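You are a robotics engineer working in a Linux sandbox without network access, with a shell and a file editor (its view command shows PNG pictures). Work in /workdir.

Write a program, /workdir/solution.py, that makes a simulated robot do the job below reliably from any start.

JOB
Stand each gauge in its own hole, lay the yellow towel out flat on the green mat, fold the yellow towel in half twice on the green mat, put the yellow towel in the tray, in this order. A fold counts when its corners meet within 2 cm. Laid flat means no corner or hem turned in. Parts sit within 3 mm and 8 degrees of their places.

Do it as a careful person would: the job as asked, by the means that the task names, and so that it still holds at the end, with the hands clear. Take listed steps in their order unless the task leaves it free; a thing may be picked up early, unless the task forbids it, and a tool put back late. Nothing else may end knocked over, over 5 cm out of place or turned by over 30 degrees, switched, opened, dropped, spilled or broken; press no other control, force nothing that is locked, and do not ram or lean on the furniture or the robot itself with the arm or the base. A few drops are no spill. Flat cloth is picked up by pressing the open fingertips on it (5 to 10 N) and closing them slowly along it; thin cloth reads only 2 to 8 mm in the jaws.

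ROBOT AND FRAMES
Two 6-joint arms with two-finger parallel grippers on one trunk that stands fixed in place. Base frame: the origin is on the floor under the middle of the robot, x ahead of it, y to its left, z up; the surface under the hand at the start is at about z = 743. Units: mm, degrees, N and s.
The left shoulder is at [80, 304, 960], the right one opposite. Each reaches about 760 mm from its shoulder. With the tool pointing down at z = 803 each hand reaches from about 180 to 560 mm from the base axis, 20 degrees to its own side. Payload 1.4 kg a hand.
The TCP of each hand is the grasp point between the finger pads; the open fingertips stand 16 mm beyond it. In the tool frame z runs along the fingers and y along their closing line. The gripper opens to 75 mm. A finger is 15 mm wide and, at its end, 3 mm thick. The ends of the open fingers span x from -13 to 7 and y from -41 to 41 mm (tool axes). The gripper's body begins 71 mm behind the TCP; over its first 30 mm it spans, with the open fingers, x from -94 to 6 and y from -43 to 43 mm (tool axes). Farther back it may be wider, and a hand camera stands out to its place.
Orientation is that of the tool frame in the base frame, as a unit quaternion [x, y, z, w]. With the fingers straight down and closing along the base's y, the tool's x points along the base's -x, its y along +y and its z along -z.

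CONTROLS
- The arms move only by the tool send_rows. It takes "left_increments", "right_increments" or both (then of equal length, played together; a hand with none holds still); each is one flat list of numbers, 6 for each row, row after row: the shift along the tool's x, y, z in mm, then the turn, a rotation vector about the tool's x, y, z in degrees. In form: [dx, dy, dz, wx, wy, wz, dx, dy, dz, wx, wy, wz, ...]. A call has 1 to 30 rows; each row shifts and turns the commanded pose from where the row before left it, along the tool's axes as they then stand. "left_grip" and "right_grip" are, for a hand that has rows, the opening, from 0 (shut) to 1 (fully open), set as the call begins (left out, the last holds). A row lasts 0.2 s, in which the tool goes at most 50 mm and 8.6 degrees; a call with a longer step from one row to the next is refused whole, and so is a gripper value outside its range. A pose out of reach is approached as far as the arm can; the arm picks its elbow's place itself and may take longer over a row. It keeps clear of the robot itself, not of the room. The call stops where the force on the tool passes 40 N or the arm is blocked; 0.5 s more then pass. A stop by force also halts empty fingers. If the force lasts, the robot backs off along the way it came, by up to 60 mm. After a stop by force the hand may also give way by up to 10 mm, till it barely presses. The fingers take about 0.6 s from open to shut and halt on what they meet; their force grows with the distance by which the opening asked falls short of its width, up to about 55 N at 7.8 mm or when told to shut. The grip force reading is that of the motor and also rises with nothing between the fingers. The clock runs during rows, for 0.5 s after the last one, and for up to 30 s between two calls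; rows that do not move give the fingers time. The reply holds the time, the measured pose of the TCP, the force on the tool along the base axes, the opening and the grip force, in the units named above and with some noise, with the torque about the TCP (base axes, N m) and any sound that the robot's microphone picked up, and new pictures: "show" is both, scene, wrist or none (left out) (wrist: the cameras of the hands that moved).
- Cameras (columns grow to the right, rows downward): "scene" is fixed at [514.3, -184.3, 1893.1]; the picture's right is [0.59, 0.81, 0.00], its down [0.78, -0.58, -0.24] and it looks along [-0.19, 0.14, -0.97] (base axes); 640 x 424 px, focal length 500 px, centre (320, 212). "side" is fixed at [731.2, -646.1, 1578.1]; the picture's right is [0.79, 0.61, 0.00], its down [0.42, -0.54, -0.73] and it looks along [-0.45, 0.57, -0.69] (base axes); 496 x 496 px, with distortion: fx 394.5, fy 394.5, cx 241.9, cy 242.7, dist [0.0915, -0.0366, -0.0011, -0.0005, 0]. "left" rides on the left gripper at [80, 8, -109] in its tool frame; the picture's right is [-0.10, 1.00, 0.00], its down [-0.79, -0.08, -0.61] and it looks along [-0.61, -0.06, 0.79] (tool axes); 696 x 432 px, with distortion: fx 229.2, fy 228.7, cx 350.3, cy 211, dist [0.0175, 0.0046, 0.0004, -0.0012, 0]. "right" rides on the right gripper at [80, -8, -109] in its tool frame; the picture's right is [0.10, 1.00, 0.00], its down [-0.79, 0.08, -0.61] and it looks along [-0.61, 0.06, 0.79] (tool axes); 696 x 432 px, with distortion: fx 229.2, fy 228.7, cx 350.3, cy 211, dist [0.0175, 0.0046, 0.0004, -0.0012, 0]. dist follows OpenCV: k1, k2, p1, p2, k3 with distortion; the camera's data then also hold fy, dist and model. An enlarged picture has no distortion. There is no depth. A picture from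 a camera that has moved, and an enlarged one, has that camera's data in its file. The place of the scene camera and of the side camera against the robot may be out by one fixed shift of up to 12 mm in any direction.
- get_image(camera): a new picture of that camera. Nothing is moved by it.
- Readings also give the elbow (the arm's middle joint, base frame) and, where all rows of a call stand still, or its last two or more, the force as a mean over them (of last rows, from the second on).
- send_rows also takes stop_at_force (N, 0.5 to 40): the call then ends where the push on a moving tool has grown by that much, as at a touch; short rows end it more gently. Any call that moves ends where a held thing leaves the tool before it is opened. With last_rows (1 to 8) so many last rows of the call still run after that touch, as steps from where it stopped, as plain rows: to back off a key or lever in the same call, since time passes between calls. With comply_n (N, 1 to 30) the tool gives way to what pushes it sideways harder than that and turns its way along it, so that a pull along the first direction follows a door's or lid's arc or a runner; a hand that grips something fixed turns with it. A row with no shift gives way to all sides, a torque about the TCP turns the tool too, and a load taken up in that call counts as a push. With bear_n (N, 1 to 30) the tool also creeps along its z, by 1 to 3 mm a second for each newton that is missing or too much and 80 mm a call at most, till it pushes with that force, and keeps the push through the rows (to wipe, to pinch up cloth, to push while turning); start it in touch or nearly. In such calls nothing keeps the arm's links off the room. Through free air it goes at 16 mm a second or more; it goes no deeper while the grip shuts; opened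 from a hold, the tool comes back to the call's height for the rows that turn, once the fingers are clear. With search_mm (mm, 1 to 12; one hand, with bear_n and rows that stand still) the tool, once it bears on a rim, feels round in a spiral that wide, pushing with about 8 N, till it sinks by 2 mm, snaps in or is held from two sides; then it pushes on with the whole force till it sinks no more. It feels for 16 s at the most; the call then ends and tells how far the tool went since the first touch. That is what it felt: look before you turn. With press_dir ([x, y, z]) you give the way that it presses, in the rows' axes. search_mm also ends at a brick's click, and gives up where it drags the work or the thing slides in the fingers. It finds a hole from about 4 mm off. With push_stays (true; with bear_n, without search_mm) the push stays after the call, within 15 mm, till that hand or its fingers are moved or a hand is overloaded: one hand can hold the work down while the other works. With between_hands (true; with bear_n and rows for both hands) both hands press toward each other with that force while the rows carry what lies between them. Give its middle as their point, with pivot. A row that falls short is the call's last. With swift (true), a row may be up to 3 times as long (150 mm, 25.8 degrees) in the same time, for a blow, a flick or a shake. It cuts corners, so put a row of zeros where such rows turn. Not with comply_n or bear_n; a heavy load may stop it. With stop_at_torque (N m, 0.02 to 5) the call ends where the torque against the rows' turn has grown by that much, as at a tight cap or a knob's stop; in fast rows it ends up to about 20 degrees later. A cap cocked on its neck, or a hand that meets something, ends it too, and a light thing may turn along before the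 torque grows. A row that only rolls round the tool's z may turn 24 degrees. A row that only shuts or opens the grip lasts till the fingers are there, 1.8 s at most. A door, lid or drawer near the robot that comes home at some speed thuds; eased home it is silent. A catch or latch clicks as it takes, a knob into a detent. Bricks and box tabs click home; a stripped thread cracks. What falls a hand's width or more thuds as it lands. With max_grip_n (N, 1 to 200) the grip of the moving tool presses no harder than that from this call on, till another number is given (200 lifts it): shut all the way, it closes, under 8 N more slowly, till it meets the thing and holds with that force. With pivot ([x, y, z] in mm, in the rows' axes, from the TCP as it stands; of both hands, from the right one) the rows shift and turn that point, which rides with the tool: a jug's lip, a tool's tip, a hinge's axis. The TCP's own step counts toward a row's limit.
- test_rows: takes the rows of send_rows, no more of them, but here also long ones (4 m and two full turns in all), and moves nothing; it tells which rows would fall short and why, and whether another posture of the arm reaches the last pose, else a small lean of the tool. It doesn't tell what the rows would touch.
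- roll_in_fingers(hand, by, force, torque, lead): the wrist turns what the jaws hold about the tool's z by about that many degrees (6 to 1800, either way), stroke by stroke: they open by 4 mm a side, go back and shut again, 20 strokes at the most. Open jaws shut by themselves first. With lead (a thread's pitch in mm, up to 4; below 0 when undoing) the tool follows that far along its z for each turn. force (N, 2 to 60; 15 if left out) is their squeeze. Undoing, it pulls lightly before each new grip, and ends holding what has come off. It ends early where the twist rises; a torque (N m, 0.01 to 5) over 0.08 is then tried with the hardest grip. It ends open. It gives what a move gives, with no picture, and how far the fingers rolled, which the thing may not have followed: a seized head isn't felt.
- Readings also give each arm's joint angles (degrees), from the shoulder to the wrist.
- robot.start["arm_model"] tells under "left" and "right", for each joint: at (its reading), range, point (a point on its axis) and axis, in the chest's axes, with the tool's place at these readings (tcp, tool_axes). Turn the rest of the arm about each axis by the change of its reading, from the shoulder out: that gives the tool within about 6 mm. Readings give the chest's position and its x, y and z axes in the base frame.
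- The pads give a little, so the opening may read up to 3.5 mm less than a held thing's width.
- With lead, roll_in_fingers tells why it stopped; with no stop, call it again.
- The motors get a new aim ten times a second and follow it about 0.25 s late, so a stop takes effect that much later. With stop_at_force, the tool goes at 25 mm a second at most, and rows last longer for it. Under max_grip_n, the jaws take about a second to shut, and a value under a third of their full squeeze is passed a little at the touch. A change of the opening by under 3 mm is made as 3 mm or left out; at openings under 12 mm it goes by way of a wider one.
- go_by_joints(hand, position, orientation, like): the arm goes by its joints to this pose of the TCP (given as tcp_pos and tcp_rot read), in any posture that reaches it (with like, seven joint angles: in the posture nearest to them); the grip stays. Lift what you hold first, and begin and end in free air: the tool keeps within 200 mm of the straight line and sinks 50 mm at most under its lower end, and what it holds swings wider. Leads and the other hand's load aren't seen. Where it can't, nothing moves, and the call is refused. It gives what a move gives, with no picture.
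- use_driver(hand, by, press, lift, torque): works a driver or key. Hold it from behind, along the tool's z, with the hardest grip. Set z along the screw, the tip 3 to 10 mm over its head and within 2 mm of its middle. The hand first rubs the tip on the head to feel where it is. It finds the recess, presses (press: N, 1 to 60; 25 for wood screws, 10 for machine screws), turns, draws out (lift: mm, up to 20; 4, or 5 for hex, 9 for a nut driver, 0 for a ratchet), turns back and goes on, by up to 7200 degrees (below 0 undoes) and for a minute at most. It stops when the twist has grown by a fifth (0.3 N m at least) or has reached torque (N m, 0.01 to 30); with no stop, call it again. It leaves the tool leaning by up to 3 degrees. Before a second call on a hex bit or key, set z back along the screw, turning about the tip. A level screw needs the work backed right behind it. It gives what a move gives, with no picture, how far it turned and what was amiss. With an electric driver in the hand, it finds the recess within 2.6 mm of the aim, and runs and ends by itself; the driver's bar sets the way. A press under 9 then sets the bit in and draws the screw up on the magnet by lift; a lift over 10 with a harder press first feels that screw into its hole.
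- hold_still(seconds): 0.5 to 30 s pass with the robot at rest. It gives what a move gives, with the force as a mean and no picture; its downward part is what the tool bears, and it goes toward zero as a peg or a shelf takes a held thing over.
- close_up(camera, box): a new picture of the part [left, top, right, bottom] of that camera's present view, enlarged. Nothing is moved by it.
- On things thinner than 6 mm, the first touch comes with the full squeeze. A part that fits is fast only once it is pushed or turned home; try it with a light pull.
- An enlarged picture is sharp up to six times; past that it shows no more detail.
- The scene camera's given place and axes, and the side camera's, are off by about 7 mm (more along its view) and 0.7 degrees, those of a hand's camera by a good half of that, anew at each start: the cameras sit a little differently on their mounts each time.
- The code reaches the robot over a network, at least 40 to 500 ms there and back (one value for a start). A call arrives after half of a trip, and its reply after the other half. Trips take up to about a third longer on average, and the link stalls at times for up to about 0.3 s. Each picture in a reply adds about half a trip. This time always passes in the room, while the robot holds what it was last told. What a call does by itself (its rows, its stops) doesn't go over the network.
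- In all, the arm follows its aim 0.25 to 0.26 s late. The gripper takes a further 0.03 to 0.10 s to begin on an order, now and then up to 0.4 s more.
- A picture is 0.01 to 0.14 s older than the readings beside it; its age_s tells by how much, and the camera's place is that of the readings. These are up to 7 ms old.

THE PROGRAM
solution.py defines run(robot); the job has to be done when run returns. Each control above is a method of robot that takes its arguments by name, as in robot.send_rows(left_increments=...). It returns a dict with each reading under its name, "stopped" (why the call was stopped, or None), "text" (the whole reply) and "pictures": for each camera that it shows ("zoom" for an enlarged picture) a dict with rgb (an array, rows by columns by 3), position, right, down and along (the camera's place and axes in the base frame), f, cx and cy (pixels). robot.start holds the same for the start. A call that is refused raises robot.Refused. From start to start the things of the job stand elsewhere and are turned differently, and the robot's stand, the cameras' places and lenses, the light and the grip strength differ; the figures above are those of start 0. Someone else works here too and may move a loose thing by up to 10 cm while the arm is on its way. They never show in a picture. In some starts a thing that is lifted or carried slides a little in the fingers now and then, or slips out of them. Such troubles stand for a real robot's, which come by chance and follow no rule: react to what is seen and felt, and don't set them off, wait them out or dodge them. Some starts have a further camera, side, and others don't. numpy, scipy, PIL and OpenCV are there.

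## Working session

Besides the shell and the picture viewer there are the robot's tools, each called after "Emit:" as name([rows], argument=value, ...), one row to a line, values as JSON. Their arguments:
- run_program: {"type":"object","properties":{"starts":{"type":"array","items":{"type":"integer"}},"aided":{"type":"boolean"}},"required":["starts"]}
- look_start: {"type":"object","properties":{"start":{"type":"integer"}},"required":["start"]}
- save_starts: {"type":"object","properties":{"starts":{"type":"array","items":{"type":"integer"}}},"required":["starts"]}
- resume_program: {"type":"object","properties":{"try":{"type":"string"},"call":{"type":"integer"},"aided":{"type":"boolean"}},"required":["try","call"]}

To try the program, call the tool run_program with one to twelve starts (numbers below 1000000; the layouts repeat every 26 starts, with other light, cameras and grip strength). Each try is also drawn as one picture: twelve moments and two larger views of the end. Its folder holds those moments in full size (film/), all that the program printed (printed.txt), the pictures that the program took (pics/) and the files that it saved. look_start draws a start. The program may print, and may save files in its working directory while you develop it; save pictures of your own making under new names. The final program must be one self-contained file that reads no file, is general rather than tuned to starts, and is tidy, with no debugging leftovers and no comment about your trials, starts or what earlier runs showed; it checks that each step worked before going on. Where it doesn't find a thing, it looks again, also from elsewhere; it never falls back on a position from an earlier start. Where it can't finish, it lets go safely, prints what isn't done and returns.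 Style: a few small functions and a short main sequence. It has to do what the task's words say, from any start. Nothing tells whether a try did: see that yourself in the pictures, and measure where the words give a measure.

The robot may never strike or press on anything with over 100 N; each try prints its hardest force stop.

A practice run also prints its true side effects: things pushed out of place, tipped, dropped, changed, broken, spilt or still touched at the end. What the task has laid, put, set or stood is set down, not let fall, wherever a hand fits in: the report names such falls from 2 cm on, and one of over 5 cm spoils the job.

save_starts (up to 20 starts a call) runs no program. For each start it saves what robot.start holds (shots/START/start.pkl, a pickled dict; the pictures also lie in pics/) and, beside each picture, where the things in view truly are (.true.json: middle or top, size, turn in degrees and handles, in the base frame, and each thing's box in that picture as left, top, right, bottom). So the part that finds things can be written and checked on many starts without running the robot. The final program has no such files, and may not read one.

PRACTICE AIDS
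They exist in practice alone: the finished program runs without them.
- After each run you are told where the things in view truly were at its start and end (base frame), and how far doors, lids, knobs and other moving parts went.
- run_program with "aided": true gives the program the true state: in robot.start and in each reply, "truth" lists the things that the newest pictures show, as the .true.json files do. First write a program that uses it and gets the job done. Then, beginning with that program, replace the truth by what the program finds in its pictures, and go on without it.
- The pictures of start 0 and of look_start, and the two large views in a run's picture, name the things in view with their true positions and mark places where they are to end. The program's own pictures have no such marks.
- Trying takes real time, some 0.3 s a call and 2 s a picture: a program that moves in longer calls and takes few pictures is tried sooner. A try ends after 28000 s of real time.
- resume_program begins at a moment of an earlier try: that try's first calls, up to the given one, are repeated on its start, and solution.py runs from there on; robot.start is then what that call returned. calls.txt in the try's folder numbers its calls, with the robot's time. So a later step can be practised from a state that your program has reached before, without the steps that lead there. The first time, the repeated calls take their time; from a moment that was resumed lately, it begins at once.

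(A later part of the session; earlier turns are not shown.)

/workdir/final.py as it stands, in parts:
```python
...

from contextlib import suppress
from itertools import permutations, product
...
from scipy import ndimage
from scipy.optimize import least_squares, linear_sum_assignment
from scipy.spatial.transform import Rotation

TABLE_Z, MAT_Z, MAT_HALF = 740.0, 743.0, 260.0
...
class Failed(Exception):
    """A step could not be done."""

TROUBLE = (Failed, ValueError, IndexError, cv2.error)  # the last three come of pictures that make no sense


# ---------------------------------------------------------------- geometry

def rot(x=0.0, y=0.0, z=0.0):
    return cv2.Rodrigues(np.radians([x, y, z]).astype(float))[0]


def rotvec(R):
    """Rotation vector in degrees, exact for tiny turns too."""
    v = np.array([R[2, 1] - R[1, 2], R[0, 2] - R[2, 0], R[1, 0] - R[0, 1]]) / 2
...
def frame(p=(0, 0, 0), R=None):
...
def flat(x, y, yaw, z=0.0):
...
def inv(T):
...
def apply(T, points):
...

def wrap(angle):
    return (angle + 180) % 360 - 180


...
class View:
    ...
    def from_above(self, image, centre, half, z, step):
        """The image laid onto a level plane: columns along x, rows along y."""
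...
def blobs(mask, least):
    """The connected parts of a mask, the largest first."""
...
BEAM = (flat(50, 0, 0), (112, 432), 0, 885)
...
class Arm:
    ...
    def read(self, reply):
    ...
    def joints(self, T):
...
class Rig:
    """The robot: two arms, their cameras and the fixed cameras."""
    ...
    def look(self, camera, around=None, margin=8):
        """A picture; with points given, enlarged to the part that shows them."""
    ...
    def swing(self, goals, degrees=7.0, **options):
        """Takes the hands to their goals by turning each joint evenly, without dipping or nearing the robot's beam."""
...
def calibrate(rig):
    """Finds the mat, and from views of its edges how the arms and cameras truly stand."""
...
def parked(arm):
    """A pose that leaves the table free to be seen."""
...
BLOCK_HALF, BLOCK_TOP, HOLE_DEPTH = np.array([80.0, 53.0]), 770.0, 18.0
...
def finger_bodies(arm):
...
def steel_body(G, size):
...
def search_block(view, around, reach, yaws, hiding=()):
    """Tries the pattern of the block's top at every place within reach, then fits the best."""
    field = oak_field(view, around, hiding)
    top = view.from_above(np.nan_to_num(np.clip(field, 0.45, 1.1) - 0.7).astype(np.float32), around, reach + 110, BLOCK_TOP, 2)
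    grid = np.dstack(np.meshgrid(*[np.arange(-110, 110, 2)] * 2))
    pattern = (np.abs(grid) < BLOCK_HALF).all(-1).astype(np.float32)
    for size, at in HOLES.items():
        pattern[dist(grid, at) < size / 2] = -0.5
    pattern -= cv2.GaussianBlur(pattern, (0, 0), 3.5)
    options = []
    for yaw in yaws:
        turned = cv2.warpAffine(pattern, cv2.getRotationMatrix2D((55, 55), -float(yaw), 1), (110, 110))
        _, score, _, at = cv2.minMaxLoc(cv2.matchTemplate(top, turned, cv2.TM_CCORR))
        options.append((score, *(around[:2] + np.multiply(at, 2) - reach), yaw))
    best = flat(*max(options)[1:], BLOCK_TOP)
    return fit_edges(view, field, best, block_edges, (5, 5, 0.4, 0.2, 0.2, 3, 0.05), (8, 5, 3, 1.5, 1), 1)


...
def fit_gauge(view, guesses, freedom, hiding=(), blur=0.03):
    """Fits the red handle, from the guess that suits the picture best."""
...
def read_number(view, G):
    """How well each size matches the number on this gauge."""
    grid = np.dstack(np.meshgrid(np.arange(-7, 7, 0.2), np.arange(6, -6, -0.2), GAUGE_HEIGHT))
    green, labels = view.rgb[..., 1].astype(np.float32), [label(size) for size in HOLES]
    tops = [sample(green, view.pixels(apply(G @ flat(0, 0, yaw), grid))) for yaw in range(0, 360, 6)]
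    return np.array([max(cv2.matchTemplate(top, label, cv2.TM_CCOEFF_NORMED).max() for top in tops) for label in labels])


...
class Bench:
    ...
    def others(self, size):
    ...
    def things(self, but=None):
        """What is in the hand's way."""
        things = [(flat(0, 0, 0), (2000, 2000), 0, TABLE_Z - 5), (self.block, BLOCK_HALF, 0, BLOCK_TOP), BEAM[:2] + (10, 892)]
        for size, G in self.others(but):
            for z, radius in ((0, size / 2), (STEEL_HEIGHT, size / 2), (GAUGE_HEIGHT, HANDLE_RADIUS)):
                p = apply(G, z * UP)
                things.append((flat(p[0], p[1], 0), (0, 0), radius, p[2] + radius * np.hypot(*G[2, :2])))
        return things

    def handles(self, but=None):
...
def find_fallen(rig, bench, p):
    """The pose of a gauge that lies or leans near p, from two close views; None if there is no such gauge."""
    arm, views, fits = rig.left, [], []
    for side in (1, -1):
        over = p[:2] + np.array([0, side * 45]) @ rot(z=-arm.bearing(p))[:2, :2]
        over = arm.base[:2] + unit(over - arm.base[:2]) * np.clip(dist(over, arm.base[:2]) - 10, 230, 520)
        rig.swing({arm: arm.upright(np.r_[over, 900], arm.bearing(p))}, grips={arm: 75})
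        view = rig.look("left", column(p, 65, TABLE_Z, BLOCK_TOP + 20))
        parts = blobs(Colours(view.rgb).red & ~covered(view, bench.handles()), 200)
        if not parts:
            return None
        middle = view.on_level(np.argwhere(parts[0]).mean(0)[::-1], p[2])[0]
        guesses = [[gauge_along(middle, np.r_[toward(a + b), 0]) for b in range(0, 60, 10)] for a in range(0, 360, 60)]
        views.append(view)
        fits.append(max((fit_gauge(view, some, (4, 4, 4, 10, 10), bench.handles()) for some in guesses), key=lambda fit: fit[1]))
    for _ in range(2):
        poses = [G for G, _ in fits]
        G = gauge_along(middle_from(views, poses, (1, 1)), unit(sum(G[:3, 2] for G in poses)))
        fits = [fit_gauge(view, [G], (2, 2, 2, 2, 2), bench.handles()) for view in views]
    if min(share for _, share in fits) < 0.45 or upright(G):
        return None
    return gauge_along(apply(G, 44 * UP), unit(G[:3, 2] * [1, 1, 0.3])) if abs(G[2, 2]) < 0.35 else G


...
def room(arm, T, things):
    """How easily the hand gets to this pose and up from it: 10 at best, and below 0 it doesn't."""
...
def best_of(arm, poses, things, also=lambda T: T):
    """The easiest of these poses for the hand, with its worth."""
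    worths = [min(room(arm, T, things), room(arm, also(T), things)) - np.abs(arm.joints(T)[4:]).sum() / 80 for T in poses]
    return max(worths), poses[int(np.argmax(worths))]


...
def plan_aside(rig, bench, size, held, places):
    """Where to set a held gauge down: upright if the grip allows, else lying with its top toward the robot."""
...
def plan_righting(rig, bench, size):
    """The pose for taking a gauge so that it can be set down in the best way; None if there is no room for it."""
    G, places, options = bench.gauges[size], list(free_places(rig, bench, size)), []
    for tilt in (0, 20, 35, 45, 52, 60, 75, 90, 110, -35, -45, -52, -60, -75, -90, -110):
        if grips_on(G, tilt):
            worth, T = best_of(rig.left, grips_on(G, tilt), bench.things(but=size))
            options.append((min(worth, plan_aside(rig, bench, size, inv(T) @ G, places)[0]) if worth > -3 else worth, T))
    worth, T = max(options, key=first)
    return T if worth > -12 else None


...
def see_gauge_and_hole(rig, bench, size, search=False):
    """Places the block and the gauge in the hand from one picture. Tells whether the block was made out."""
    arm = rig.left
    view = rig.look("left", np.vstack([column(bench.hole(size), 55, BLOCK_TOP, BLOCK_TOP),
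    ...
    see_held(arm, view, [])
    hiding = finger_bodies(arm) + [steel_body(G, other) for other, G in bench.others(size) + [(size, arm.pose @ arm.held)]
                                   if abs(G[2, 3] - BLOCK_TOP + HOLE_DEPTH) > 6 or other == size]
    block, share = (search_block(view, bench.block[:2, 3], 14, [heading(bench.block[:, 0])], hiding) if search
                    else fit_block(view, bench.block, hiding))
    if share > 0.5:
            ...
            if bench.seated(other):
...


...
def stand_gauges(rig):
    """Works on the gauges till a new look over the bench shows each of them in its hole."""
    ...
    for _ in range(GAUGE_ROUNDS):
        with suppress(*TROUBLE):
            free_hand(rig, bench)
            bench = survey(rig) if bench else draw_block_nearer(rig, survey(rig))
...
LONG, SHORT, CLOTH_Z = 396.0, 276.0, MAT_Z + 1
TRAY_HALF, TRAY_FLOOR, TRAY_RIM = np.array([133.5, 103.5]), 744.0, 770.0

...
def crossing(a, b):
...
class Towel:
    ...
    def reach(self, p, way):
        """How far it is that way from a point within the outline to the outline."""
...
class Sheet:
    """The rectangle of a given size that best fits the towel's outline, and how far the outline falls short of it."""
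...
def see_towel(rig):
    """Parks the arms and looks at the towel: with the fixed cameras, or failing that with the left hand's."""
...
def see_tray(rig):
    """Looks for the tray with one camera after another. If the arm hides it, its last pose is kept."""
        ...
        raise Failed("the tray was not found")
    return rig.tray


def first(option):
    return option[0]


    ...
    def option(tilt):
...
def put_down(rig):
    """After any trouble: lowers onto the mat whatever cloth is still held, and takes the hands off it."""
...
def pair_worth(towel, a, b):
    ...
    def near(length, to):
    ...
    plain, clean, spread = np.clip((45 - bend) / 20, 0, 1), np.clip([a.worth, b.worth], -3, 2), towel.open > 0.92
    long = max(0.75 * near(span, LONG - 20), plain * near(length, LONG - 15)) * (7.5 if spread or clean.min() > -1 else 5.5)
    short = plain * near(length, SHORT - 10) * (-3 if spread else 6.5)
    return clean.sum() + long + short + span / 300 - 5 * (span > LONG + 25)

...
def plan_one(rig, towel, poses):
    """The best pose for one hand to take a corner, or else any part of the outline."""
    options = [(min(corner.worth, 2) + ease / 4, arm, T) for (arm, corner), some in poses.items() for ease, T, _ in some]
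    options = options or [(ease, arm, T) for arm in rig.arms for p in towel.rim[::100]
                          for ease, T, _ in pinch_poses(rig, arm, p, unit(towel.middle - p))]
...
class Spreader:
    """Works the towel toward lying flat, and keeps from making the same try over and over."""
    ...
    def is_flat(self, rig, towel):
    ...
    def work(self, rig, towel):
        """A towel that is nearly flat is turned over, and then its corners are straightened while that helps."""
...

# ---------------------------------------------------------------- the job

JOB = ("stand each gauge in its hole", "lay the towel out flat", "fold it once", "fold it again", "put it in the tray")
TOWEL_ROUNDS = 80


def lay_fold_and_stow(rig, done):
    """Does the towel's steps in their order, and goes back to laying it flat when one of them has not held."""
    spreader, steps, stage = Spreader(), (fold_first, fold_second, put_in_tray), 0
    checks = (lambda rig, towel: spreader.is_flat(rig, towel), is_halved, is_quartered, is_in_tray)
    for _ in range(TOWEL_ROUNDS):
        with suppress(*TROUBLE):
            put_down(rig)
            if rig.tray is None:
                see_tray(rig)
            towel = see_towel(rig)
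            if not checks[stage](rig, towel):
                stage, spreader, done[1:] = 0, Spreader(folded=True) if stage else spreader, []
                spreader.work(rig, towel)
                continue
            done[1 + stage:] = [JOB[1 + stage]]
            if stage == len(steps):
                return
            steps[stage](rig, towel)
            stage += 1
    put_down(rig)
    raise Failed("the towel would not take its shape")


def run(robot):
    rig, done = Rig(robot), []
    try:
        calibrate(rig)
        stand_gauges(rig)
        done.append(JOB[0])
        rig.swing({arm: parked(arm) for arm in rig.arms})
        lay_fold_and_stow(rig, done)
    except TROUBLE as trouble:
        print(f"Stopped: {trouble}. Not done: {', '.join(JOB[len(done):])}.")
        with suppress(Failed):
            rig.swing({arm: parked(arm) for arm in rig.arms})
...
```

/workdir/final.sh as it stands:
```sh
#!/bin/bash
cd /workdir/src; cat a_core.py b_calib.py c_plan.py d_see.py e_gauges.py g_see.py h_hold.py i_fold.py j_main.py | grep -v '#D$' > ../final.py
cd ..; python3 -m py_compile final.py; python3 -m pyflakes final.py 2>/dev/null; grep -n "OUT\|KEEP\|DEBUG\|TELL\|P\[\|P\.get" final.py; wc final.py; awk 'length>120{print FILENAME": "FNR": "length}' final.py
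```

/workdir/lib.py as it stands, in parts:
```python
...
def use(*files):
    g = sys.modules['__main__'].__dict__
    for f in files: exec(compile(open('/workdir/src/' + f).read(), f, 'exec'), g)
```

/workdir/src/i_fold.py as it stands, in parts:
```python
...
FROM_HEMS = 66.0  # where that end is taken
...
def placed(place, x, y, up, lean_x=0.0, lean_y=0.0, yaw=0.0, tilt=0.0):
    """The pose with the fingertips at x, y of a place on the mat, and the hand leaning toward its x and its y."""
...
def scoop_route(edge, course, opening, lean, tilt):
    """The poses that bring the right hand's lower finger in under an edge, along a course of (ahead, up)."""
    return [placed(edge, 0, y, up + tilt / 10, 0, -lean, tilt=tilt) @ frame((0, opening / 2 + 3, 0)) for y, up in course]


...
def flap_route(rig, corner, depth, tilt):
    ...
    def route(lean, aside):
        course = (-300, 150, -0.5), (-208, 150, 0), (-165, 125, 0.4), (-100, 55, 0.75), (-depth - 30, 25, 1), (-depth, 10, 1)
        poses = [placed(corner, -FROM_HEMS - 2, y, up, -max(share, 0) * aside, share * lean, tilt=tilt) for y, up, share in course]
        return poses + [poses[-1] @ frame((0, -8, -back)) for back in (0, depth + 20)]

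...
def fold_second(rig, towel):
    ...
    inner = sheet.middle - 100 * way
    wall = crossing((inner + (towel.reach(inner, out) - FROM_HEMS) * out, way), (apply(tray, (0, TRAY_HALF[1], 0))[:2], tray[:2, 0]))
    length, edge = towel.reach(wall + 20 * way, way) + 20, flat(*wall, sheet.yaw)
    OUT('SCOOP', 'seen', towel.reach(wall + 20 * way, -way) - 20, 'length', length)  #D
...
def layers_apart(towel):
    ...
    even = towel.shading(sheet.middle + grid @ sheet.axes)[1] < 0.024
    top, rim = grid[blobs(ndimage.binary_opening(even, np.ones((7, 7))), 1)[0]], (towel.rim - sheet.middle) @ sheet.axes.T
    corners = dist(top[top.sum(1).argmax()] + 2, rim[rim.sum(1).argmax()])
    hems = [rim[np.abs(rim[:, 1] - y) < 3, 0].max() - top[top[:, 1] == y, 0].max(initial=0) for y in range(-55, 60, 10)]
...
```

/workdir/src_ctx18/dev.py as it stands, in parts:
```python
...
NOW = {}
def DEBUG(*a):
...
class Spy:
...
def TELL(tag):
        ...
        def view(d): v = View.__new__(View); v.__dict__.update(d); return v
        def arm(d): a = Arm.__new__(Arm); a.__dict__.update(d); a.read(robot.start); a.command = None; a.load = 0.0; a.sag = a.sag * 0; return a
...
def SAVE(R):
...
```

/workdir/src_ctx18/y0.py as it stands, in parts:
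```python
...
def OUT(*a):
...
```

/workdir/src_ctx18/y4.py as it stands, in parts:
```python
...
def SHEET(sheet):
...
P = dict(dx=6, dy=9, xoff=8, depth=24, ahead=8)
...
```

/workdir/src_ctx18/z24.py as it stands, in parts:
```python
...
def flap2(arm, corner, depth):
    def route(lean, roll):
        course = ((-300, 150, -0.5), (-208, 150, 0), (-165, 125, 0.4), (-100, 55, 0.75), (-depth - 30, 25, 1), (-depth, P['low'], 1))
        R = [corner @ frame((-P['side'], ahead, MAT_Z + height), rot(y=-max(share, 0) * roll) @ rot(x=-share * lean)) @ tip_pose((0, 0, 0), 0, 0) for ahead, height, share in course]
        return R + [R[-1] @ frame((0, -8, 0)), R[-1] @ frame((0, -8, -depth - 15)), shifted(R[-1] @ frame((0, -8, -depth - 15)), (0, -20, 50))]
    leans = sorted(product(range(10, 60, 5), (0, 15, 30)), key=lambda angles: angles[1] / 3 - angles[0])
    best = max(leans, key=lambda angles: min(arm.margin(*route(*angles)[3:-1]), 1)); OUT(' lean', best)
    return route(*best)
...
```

```bash
cd /workdir && python3 - <<'E'
def sub(f,a,b):
    f='/workdir/src/'+f; s=open(f).read(); assert s.count(a)==1,(f,a,s.count(a)); open(f,'w').write(s.replace(a,b))
sub('d_see.py','''    top = view.from_above(np.nan_to_num(np.clip(field, 0.45, 1.1) - 0.7).astype(np.float32), around, reach + 110, BLOCK_TOP, 2)
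''','''    contrast = np.nan_to_num(np.clip(field, 0.45, 1.1) - 0.7).astype(np.float32)
    top = view.from_above(contrast, around, reach + 110, BLOCK_TOP, 2)
''')
sub('d_see.py','''    return np.array([max(cv2.matchTemplate(top, label, cv2.TM_CCOEFF_NORMED).max() for top in tops) for label in labels])''',
'''    return np.array([max(cv2.matchTemplate(top, one, cv2.TM_CCOEFF_NORMED).max() for top in tops) for one in labels])''')
sub('e_gauges.py','''        things = [(flat(0, 0, 0), (2000, 2000), 0, TABLE_Z - 5), (self.block, BLOCK_HALF, 0, BLOCK_TOP), BEAM[:2] + (10, 892)]
''','''        table = flat(0, 0, 0), (2000, 2000), 0, TABLE_Z - 5
        things = [table, (self.block, BLOCK_HALF, 0, BLOCK_TOP), BEAM[:2] + (10, 892)]
''')
sub('e_gauges.py','''        fits.append(max((fit_gauge(view, some, (4, 4, 4, 10, 10), bench.handles()) for some in guesses), key=lambda fit: fit[1]))
''','''        tried = [fit_gauge(view, some, (4, 4, 4, 10, 10), bench.handles()) for some in guesses]
        fits.append(max(tried, key=lambda fit: fit[1]))
''')
sub('e_gauges.py','''    worths = [min(room(arm, T, things), room(arm, also(T), things)) - np.abs(arm.joints(T)[4:]).sum() / 80 for T in poses]
''','''    worths = [min(room(arm, T, things), room(arm, also(T), things)) - np.abs(arm.joints(T)[4:]).sum() / 80
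              for T in poses]
''')
sub('e_gauges.py','''            options.append((min(worth, plan_aside(rig, bench, size, inv(T) @ G, places)[0]) if worth > -3 else worth, T))
''','''            if worth > -3:
                worth = min(worth, plan_aside(rig, bench, size, inv(T) @ G, places)[0])
            options.append((worth, T))
''')
sub('e_gauges.py','''    hiding = finger_bodies(arm) + [steel_body(G, other) for other, G in bench.others(size) + [(size, arm.pose @ arm.held)]
                                   if abs(G[2, 3] - BLOCK_TOP + HOLE_DEPTH) > 6 or other == size]
''','''    loose = [steel_body(G, other) for other, G in bench.others(size) if abs(G[2, 3] - BLOCK_TOP + HOLE_DEPTH) > 6]
    hiding = finger_bodies(arm) + loose + [steel_body(arm.pose @ arm.held, size)]
''')
sub('h_hold.py','''    long = max(0.75 * near(span, LONG - 20), plain * near(length, LONG - 15)) * (7.5 if spread or clean.min() > -1 else 5.5)
''','''    long = max(0.75 * near(span, LONG - 20), plain * near(length, LONG - 15))
    long *= 7.5 if spread or clean.min() > -1 else 5.5
''')
sub('h_hold.py','''    options = [(min(corner.worth, 2) + ease / 4, arm, T) for (arm, corner), some in poses.items() for ease, T, _ in some]
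''','''    options = [(min(c.worth, 2) + ease / 4, arm, T) for (arm, c), some in poses.items() for ease, T, _ in some]
''')
sub('i_fold.py','''    return [placed(edge, 0, y, up + tilt / 10, 0, -lean, tilt=tilt) @ frame((0, opening / 2 + 3, 0)) for y, up in course]
''','''    aside = frame((0, opening / 2 + 3, 0))
    return [placed(edge, 0, y, up + tilt / 10, 0, -lean, tilt=tilt) @ aside for y, up in course]
''')
sub('i_fold.py','''        course = (-300, 150, -0.5), (-208, 150, 0), (-165, 125, 0.4), (-100, 55, 0.75), (-depth - 30, 25, 1), (-depth, 10, 1)
        poses = [placed(corner, -FROM_HEMS - 2, y, up, -max(share, 0) * aside, share * lean, tilt=tilt) for y, up, share in course]
''','''        course = ((-300, 150, -0.5), (-208, 150, 0), (-165, 125, 0.4), (-100, 55, 0.75),
                  (-depth - 30, 25, 1), (-depth, 10, 1))
        poses = [placed(corner, -FROM_HEMS - 2, y, up, -max(share, 0) * aside, share * lean, tilt=tilt)
                 for y, up, share in course]
''')
sub('i_fold.py','''    wall = crossing((inner + (towel.reach(inner, out) - FROM_HEMS) * out, way), (apply(tray, (0, TRAY_HALF[1], 0))[:2], tray[:2, 0]))
''','''    rim = apply(tray, (0, TRAY_HALF[1], 0))[:2], tray[:2, 0]
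    wall = crossing((inner + (towel.reach(inner, out) - FROM_HEMS) * out, way), rim)
''')
sub('i_fold.py','''    top, rim = grid[blobs(ndimage.binary_opening(even, np.ones((7, 7))), 1)[0]], (towel.rim - sheet.middle) @ sheet.axes.T
''','''    top = grid[blobs(ndimage.binary_opening(even, np.ones((7, 7))), 1)[0]]
    rim = (towel.rim - sheet.middle) @ sheet.axes.T
''')
sub('a_core.py','from contextlib import suppress','from contextlib import contextmanager, suppress')
sub('a_core.py','''# the last three come of pictures that make no sense
''','''# the last three come of pictures that make no sense


@contextmanager
def attempt():
    """Lets a round of work fail, so that the next one can begin with a new look."""
    try:
        yield
    except TROUBLE as trouble:
        print(f"Looking again: {str(trouble).split(';')[0]}.")
''')
sub('e_gauges.py','''        with suppress(*TROUBLE):
          with TELL('GTROUBLE'):  #D''','''        with attempt():
          with TELL('GTROUBLE'):  #D''')
sub('g_see.py','''    return rig.tray


def first(option):
    return option[0]
''','''    return rig.tray
''')
sub('a_core.py','''def wrap(angle):
    return (angle + 180) % 360 - 180
''','''def wrap(angle): return (angle + 180) % 360 - 180  #D
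def first(option):
    return option[0]
''')
open('/workdir/src/j_main.py','w').write('''

# ---------------------------------------------------------------- the job

JOB = ("stand each gauge in its hole", "lay the towel out flat", "fold it once", "fold it again", "put it in the tray")
TOWEL_ROUNDS, STEP_TRIES = 80, 3


def lay_fold_and_stow(rig, done):
    """Does the towel's steps in their order, and goes back to laying it flat when one of them has not held."""
    spreader, steps, stage, tries = Spreader(), (fold_first, fold_second, put_in_tray), 0, 0
    checks = (lambda rig, towel: spreader.is_flat(rig, towel), is_halved, is_quartered, is_in_tray)
    stage = P.get('stage', 0); t0 = NOW['reply']['time']; spreader.folded = P.get('folded', False)  #D
    for _ in range(TOWEL_ROUNDS):
        with attempt():
          with TELL('TROUBLE'):  #D
            put_down(rig)
            if rig.tray is None:
                see_tray(rig)
            towel, tries = see_towel(rig), tries + 1
            if towel.open > 0.9: SHEET(Sheet(towel, (SHORT, LONG)))  #D
            if tries > STEP_TRIES or not checks[stage](rig, towel):
                if stage and P.get('once') or NOW['reply']['time'] > t0 + P.get('limit', 1e9): return  #D
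                if stage:
                    print(f"Starting the towel over: the step to {JOB[1 + stage]} has not held.")
                    spreader = Spreader(folded=True)
                stage, tries, done[1:] = 0, 0, []
                spreader.work(rig, towel)
                continue
            done[1 + stage:] = [JOB[1 + stage]]
            OUT('DONE', ('FLAT', 'fold 1', 'fold 2', 'tray')[stage])  #D
            if stage == len(steps):
                return
            steps[stage](rig, towel)
            stage, tries = stage + 1, 0
    put_down(rig)
    raise Failed("the towel would not take its shape")


def run(robot):
    rig, done = Rig(robot), []
    try:
        calibrate(rig)
        SAVE(rig)  #D
        stand_gauges(rig)
        DEBUG('gauges done'); SAVE(rig); OUT('TOWEL STAGE')  #D
        done.append(JOB[0])
        rig.swing({arm: parked(arm) for arm in rig.arms})
        lay_fold_and_stow(rig, done)
    except TROUBLE as trouble:
        print(f"Stopped: {trouble}. Not done: {', '.join(JOB[len(done):])}.")
        with suppress(Failed):
            rig.swing({arm: parked(arm) for arm in rig.arms})
    else:
        print("The job is done.")
''')
E
./final.sh; cat > chk.py <<'E'
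import ast,builtins,sys,symtable
src=open('final.py').read(); tree=ast.parse(src)
top=symtable.symtable(src,'final.py','exec')
defined={s.get_name() for s in top.get_symbols() if s.is_assigned() or s.is_imported() or s.is_namespace()}
used=set()
def walk(t):
    for s in t.get_symbols():
        if s.is_referenced() and (s.is_global() or t is top): used.add(s.get_name())
    for c in t.get_children(): walk(c)
    if t is not top and t.get_type()=='function':
        def free(c): return {s.get_name() for s in c.get_symbols() if s.is_free()}|{n for d in c.get_children() for n in free(d)}
        fr={n for c in t.get_children() for n in free(c)}
        for s in t.get_symbols():
            if s.is_local() and not s.is_referenced() and s.get_name() not in fr and s.get_name() not in('_','self','.0'): print('unused local',t.get_name(),s.get_name())
walk(top)
print('undefined',sorted(used-defined-set(dir(builtins)))); print('unused',sorted(defined-used))
attrs={n.attr for n in ast.walk(tree) if isinstance(n,ast.Attribute) and isinstance(n.ctx,ast.Load)}
print('unused methods',[f.name for c in tree.body if isinstance(c,ast.ClassDef) for f in c.body if isinstance(f,ast.FunctionDef) and f.name not in attrs and f.name!='__init__'])
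print('unused attrs',{n.attr for n in ast.walk(tree) if isinstance(n,ast.Attribute) and isinstance(n.ctx,ast.Store)}-attrs)
E
python3 chk.py
```

```text
195:SHOULDER_OUT, UPPER_ARM, FOREARM, WRIST_DROP, ELBOW_STRAIGHT = 20.0, 264.0, 252.3, 74.0, 13.76
243:        out = SHOULDER_OUT + UPPER_ARM * np.sin(a) + FOREARM * np.sin(b) - WRIST_DROP * np.sin(c)
252:        out = np.hypot(*wrist[:2]) - SHOULDER_OUT + WRIST_DROP * np.sin(pitch)
1458:    elbow = arm.base + np.r_[(SHOULDER_OUT + UPPER_ARM * toward(q[1])[1]) * toward(q[0]), UPPER_ARM * toward(q[1])[0]]
 2085 13451 99750 final.py
unused local blobs least
unused local blobs labels
unused local upright p
unused local upright yaw
unused local send k
unused local send A
unused local send B
unused local swing dip
unused local settle within
unused local grip rows
unused local cameras_over_mat errors_of
unused local errors x
unused local calibrate y
unused local calibrate z
unused local calibrate yaw
unused local calibrate tilt
unused local column p
unused local column radius
unused local edge_points step
unused local finger_bodies arm
unused local finger_bodies corners
unused local fit_gauge freedom
unused local fit_gauge blur
unused local fit_gauge T
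unused local read_number G
unused local read_number grid
unused local read_number green
unused local read_number tops
unused local others size
unused local spread G
unused local find_fallen middle
unused local find_fallen a
unused local above z
unused local above back
unused local best_of arm
unused local best_of things
unused local best_of also
unused local grips_on G
unused local grips_on tilt
unused local free_places bench
unused local free_places size
unused local plan_aside held
unused local push_clear start
unused local __init__ length
unused local holding p
unused local holding yaw
unused local holding lean
unused local holding spin
unused local limbs elbow
unused local limbs joint
unused local press depth
unused local lift by
unused local both_along poses
unused local genexpr t
unused local passes end
unused local lay_points end
unused local trail_by_one x
unused local trail_by_one y
unused local plan_one towel
unused local plan_unfolding inward
unused local straighten p
unused local drape place
unused local drape y
unused local drape lowest
unused local fold_first course
unused local fold_first part
unused local scoop_route edge
unused local scoop_route lean
unused local scoop_route tilt
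unused local scoop_route aside
unused local route lean
unused local route aside
unused local flap_route route
unused local fold_second course
unused local route x
unused local put_in_tray route
unused local put_in_tray x
unused local oversize sheet
unused local oversize half
unused local oversize k
unused local is_halved rig
unused local is_quartered rig
undefined []
unused ['TRAY_FLOOR', 'linear_sum_assignment', 'run']
unused methods []
unused attrs set()
```

```bash
cd /workdir && python3 - <<'E'
def sub(f,a,b):
    f='/workdir/src/'+f; s=open(f).read(); assert s.count(a)==1,(f,a,s.count(a)); open(f,'w').write(s.replace(a,b))
sub('a_core.py','from scipy.optimize import least_squares, linear_sum_assignment','from scipy.optimize import least_squares\nfrom scipy.optimize import linear_sum_assignment  #D')
sub('g_see.py','TRAY_HALF, TRAY_FLOOR, TRAY_RIM = np.array([133.5, 103.5]), 744.0, 770.0','TRAY_HALF, TRAY_RIM = np.array([133.5, 103.5]), 770.0\nTRAY_FLOOR = 744.0  #D')
E
./final.sh | tail -1; python3 chk.py | tail -4; grep -n "#" final.py | grep -v "# -----" | cut -c1-170; python3 - <<'E'
import re
s=open('/workdir/final.py').read()
print([s[:m.start()].count('\n') for m in re.finditer(r'\n\n\n\n',s)], [s[:m.start()].count('\n') for m in re.finditer(r'[^\n]\n\n?(def|class) ',s)])
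E
sed -n '/^def lay_fold_and_stow/,$p' final.py; cp final.py solution.py; cp final.py final_A.py
```

```text
 2085 13448 99708 final.py
undefined []
unused ['run']
unused methods []
unused attrs set()
22:TROUBLE = (Failed, ValueError, IndexError, cv2.error)  # the last three come of pictures that make no sense
199:PLAY = np.array([0.165, 0, 0, 0, 0, 0])  # degrees by which a joint trails its motor
200:SOFTNESS = np.array([0.72, 0.72, 0.72, 5.7, 5.7, 5.7])  # degrees for each N m
202:# Balls (x, y, z, radius) in the tool frame that cover the fingers, the gripper's body, the wrist and the camera.
764:# The strokes of the digits: points on a grid that is 6 wide and 9 high.
1438:OPENING, BEYOND_HEM, SQUEEZE = 44.0, 7.5, 20.0  # of a pinch: the jaws' opening, the outer finger's place, the force
1846:HANG = (SHORT - OPENING) / 2  # how far the doubled towel hangs below the fingertips
1847:ASKEW, OVERHANG = 17.0, 35.0  # of the doubled towel on the tray's rim: its angle, and how far its end stands in
1848:FROM_HEMS = 66.0  # where that end is taken
1849:OVERLAP = 7.0  # how far it is laid past the other end, as it slides back on the way to the tray
1850:TWO_LAYERS = 2.1  # the least that the jaws read on doubled cloth
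[] [24, 33, 104, 786, 1047, 1586]
def lay_fold_and_stow(rig, done):
    """Does the towel's steps in their order, and goes back to laying it flat when one of them has not held."""
    spreader, steps, stage, tries = Spreader(), (fold_first, fold_second, put_in_tray), 0, 0
    checks = (lambda rig, towel: spreader.is_flat(rig, towel), is_halved, is_quartered, is_in_tray)
    for _ in range(TOWEL_ROUNDS):
        with attempt():
            put_down(rig)
            if rig.tray is None:
                see_tray(rig)
            towel, tries = see_towel(rig), tries + 1
            if tries > STEP_TRIES or not checks[stage](rig, towel):
                if stage:
                    print(f"Starting the towel over: the step to {JOB[1 + stage]} has not held.")
                    spreader = Spreader(folded=True)
                stage, tries, done[1:] = 0, 0, []
                spreader.work(rig, towel)
                continue
            done[1 + stage:] = [JOB[1 + stage]]
            if stage == len(steps):
                return
            steps[stage](rig, towel)
            stage, tries = stage + 1, 0
    put_down(rig)
    raise Failed("the towel would not take its shape")


def run(robot):
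    rig, done = Rig(robot), []
    try:
        calibrate(rig)
        stand_gauges(rig)
        done.append(JOB[0])
        rig.swing({arm: parked(arm) for arm in rig.arms})
        lay_fold_and_stow(rig, done)
    except TROUBLE as trouble:
        print(f"Stopped: {trouble}. Not done: {', '.join(JOB[len(done):])}.")
        with suppress(Failed):
            rig.swing({arm: parked(arm) for arm in rig.arms})
    else:
        print("The job is done.")
```

```bash
cd /workdir && sed -n 98,110p final.py; echo ...; sed -n 1584,1589p final.py; sed -n 30,36p final.py
```

```text
def tool(p, yaw=0.0, tilt=0.0):
    """Tool pose with level jaws, the fingers leaning by tilt from straight down toward yaw."""
    return frame(p, rot(z=yaw) @ rot(y=-tilt) @ np.diag([-1.0, 1.0, -1.0]))


# ---------------------------------------------------------------- cameras

class View:
    """A picture with the pose of its camera."""

    def __init__(self, pic):
...
    return best


# ---------------------------------------------------------------- laying the towel out

def room_across(rig, half):
    except TROUBLE as trouble:
        print(f"Looking again: {str(trouble).split(';')[0]}.")


# ---------------------------------------------------------------- geometry

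def rot(x=0.0, y=0.0, z=0.0):
```

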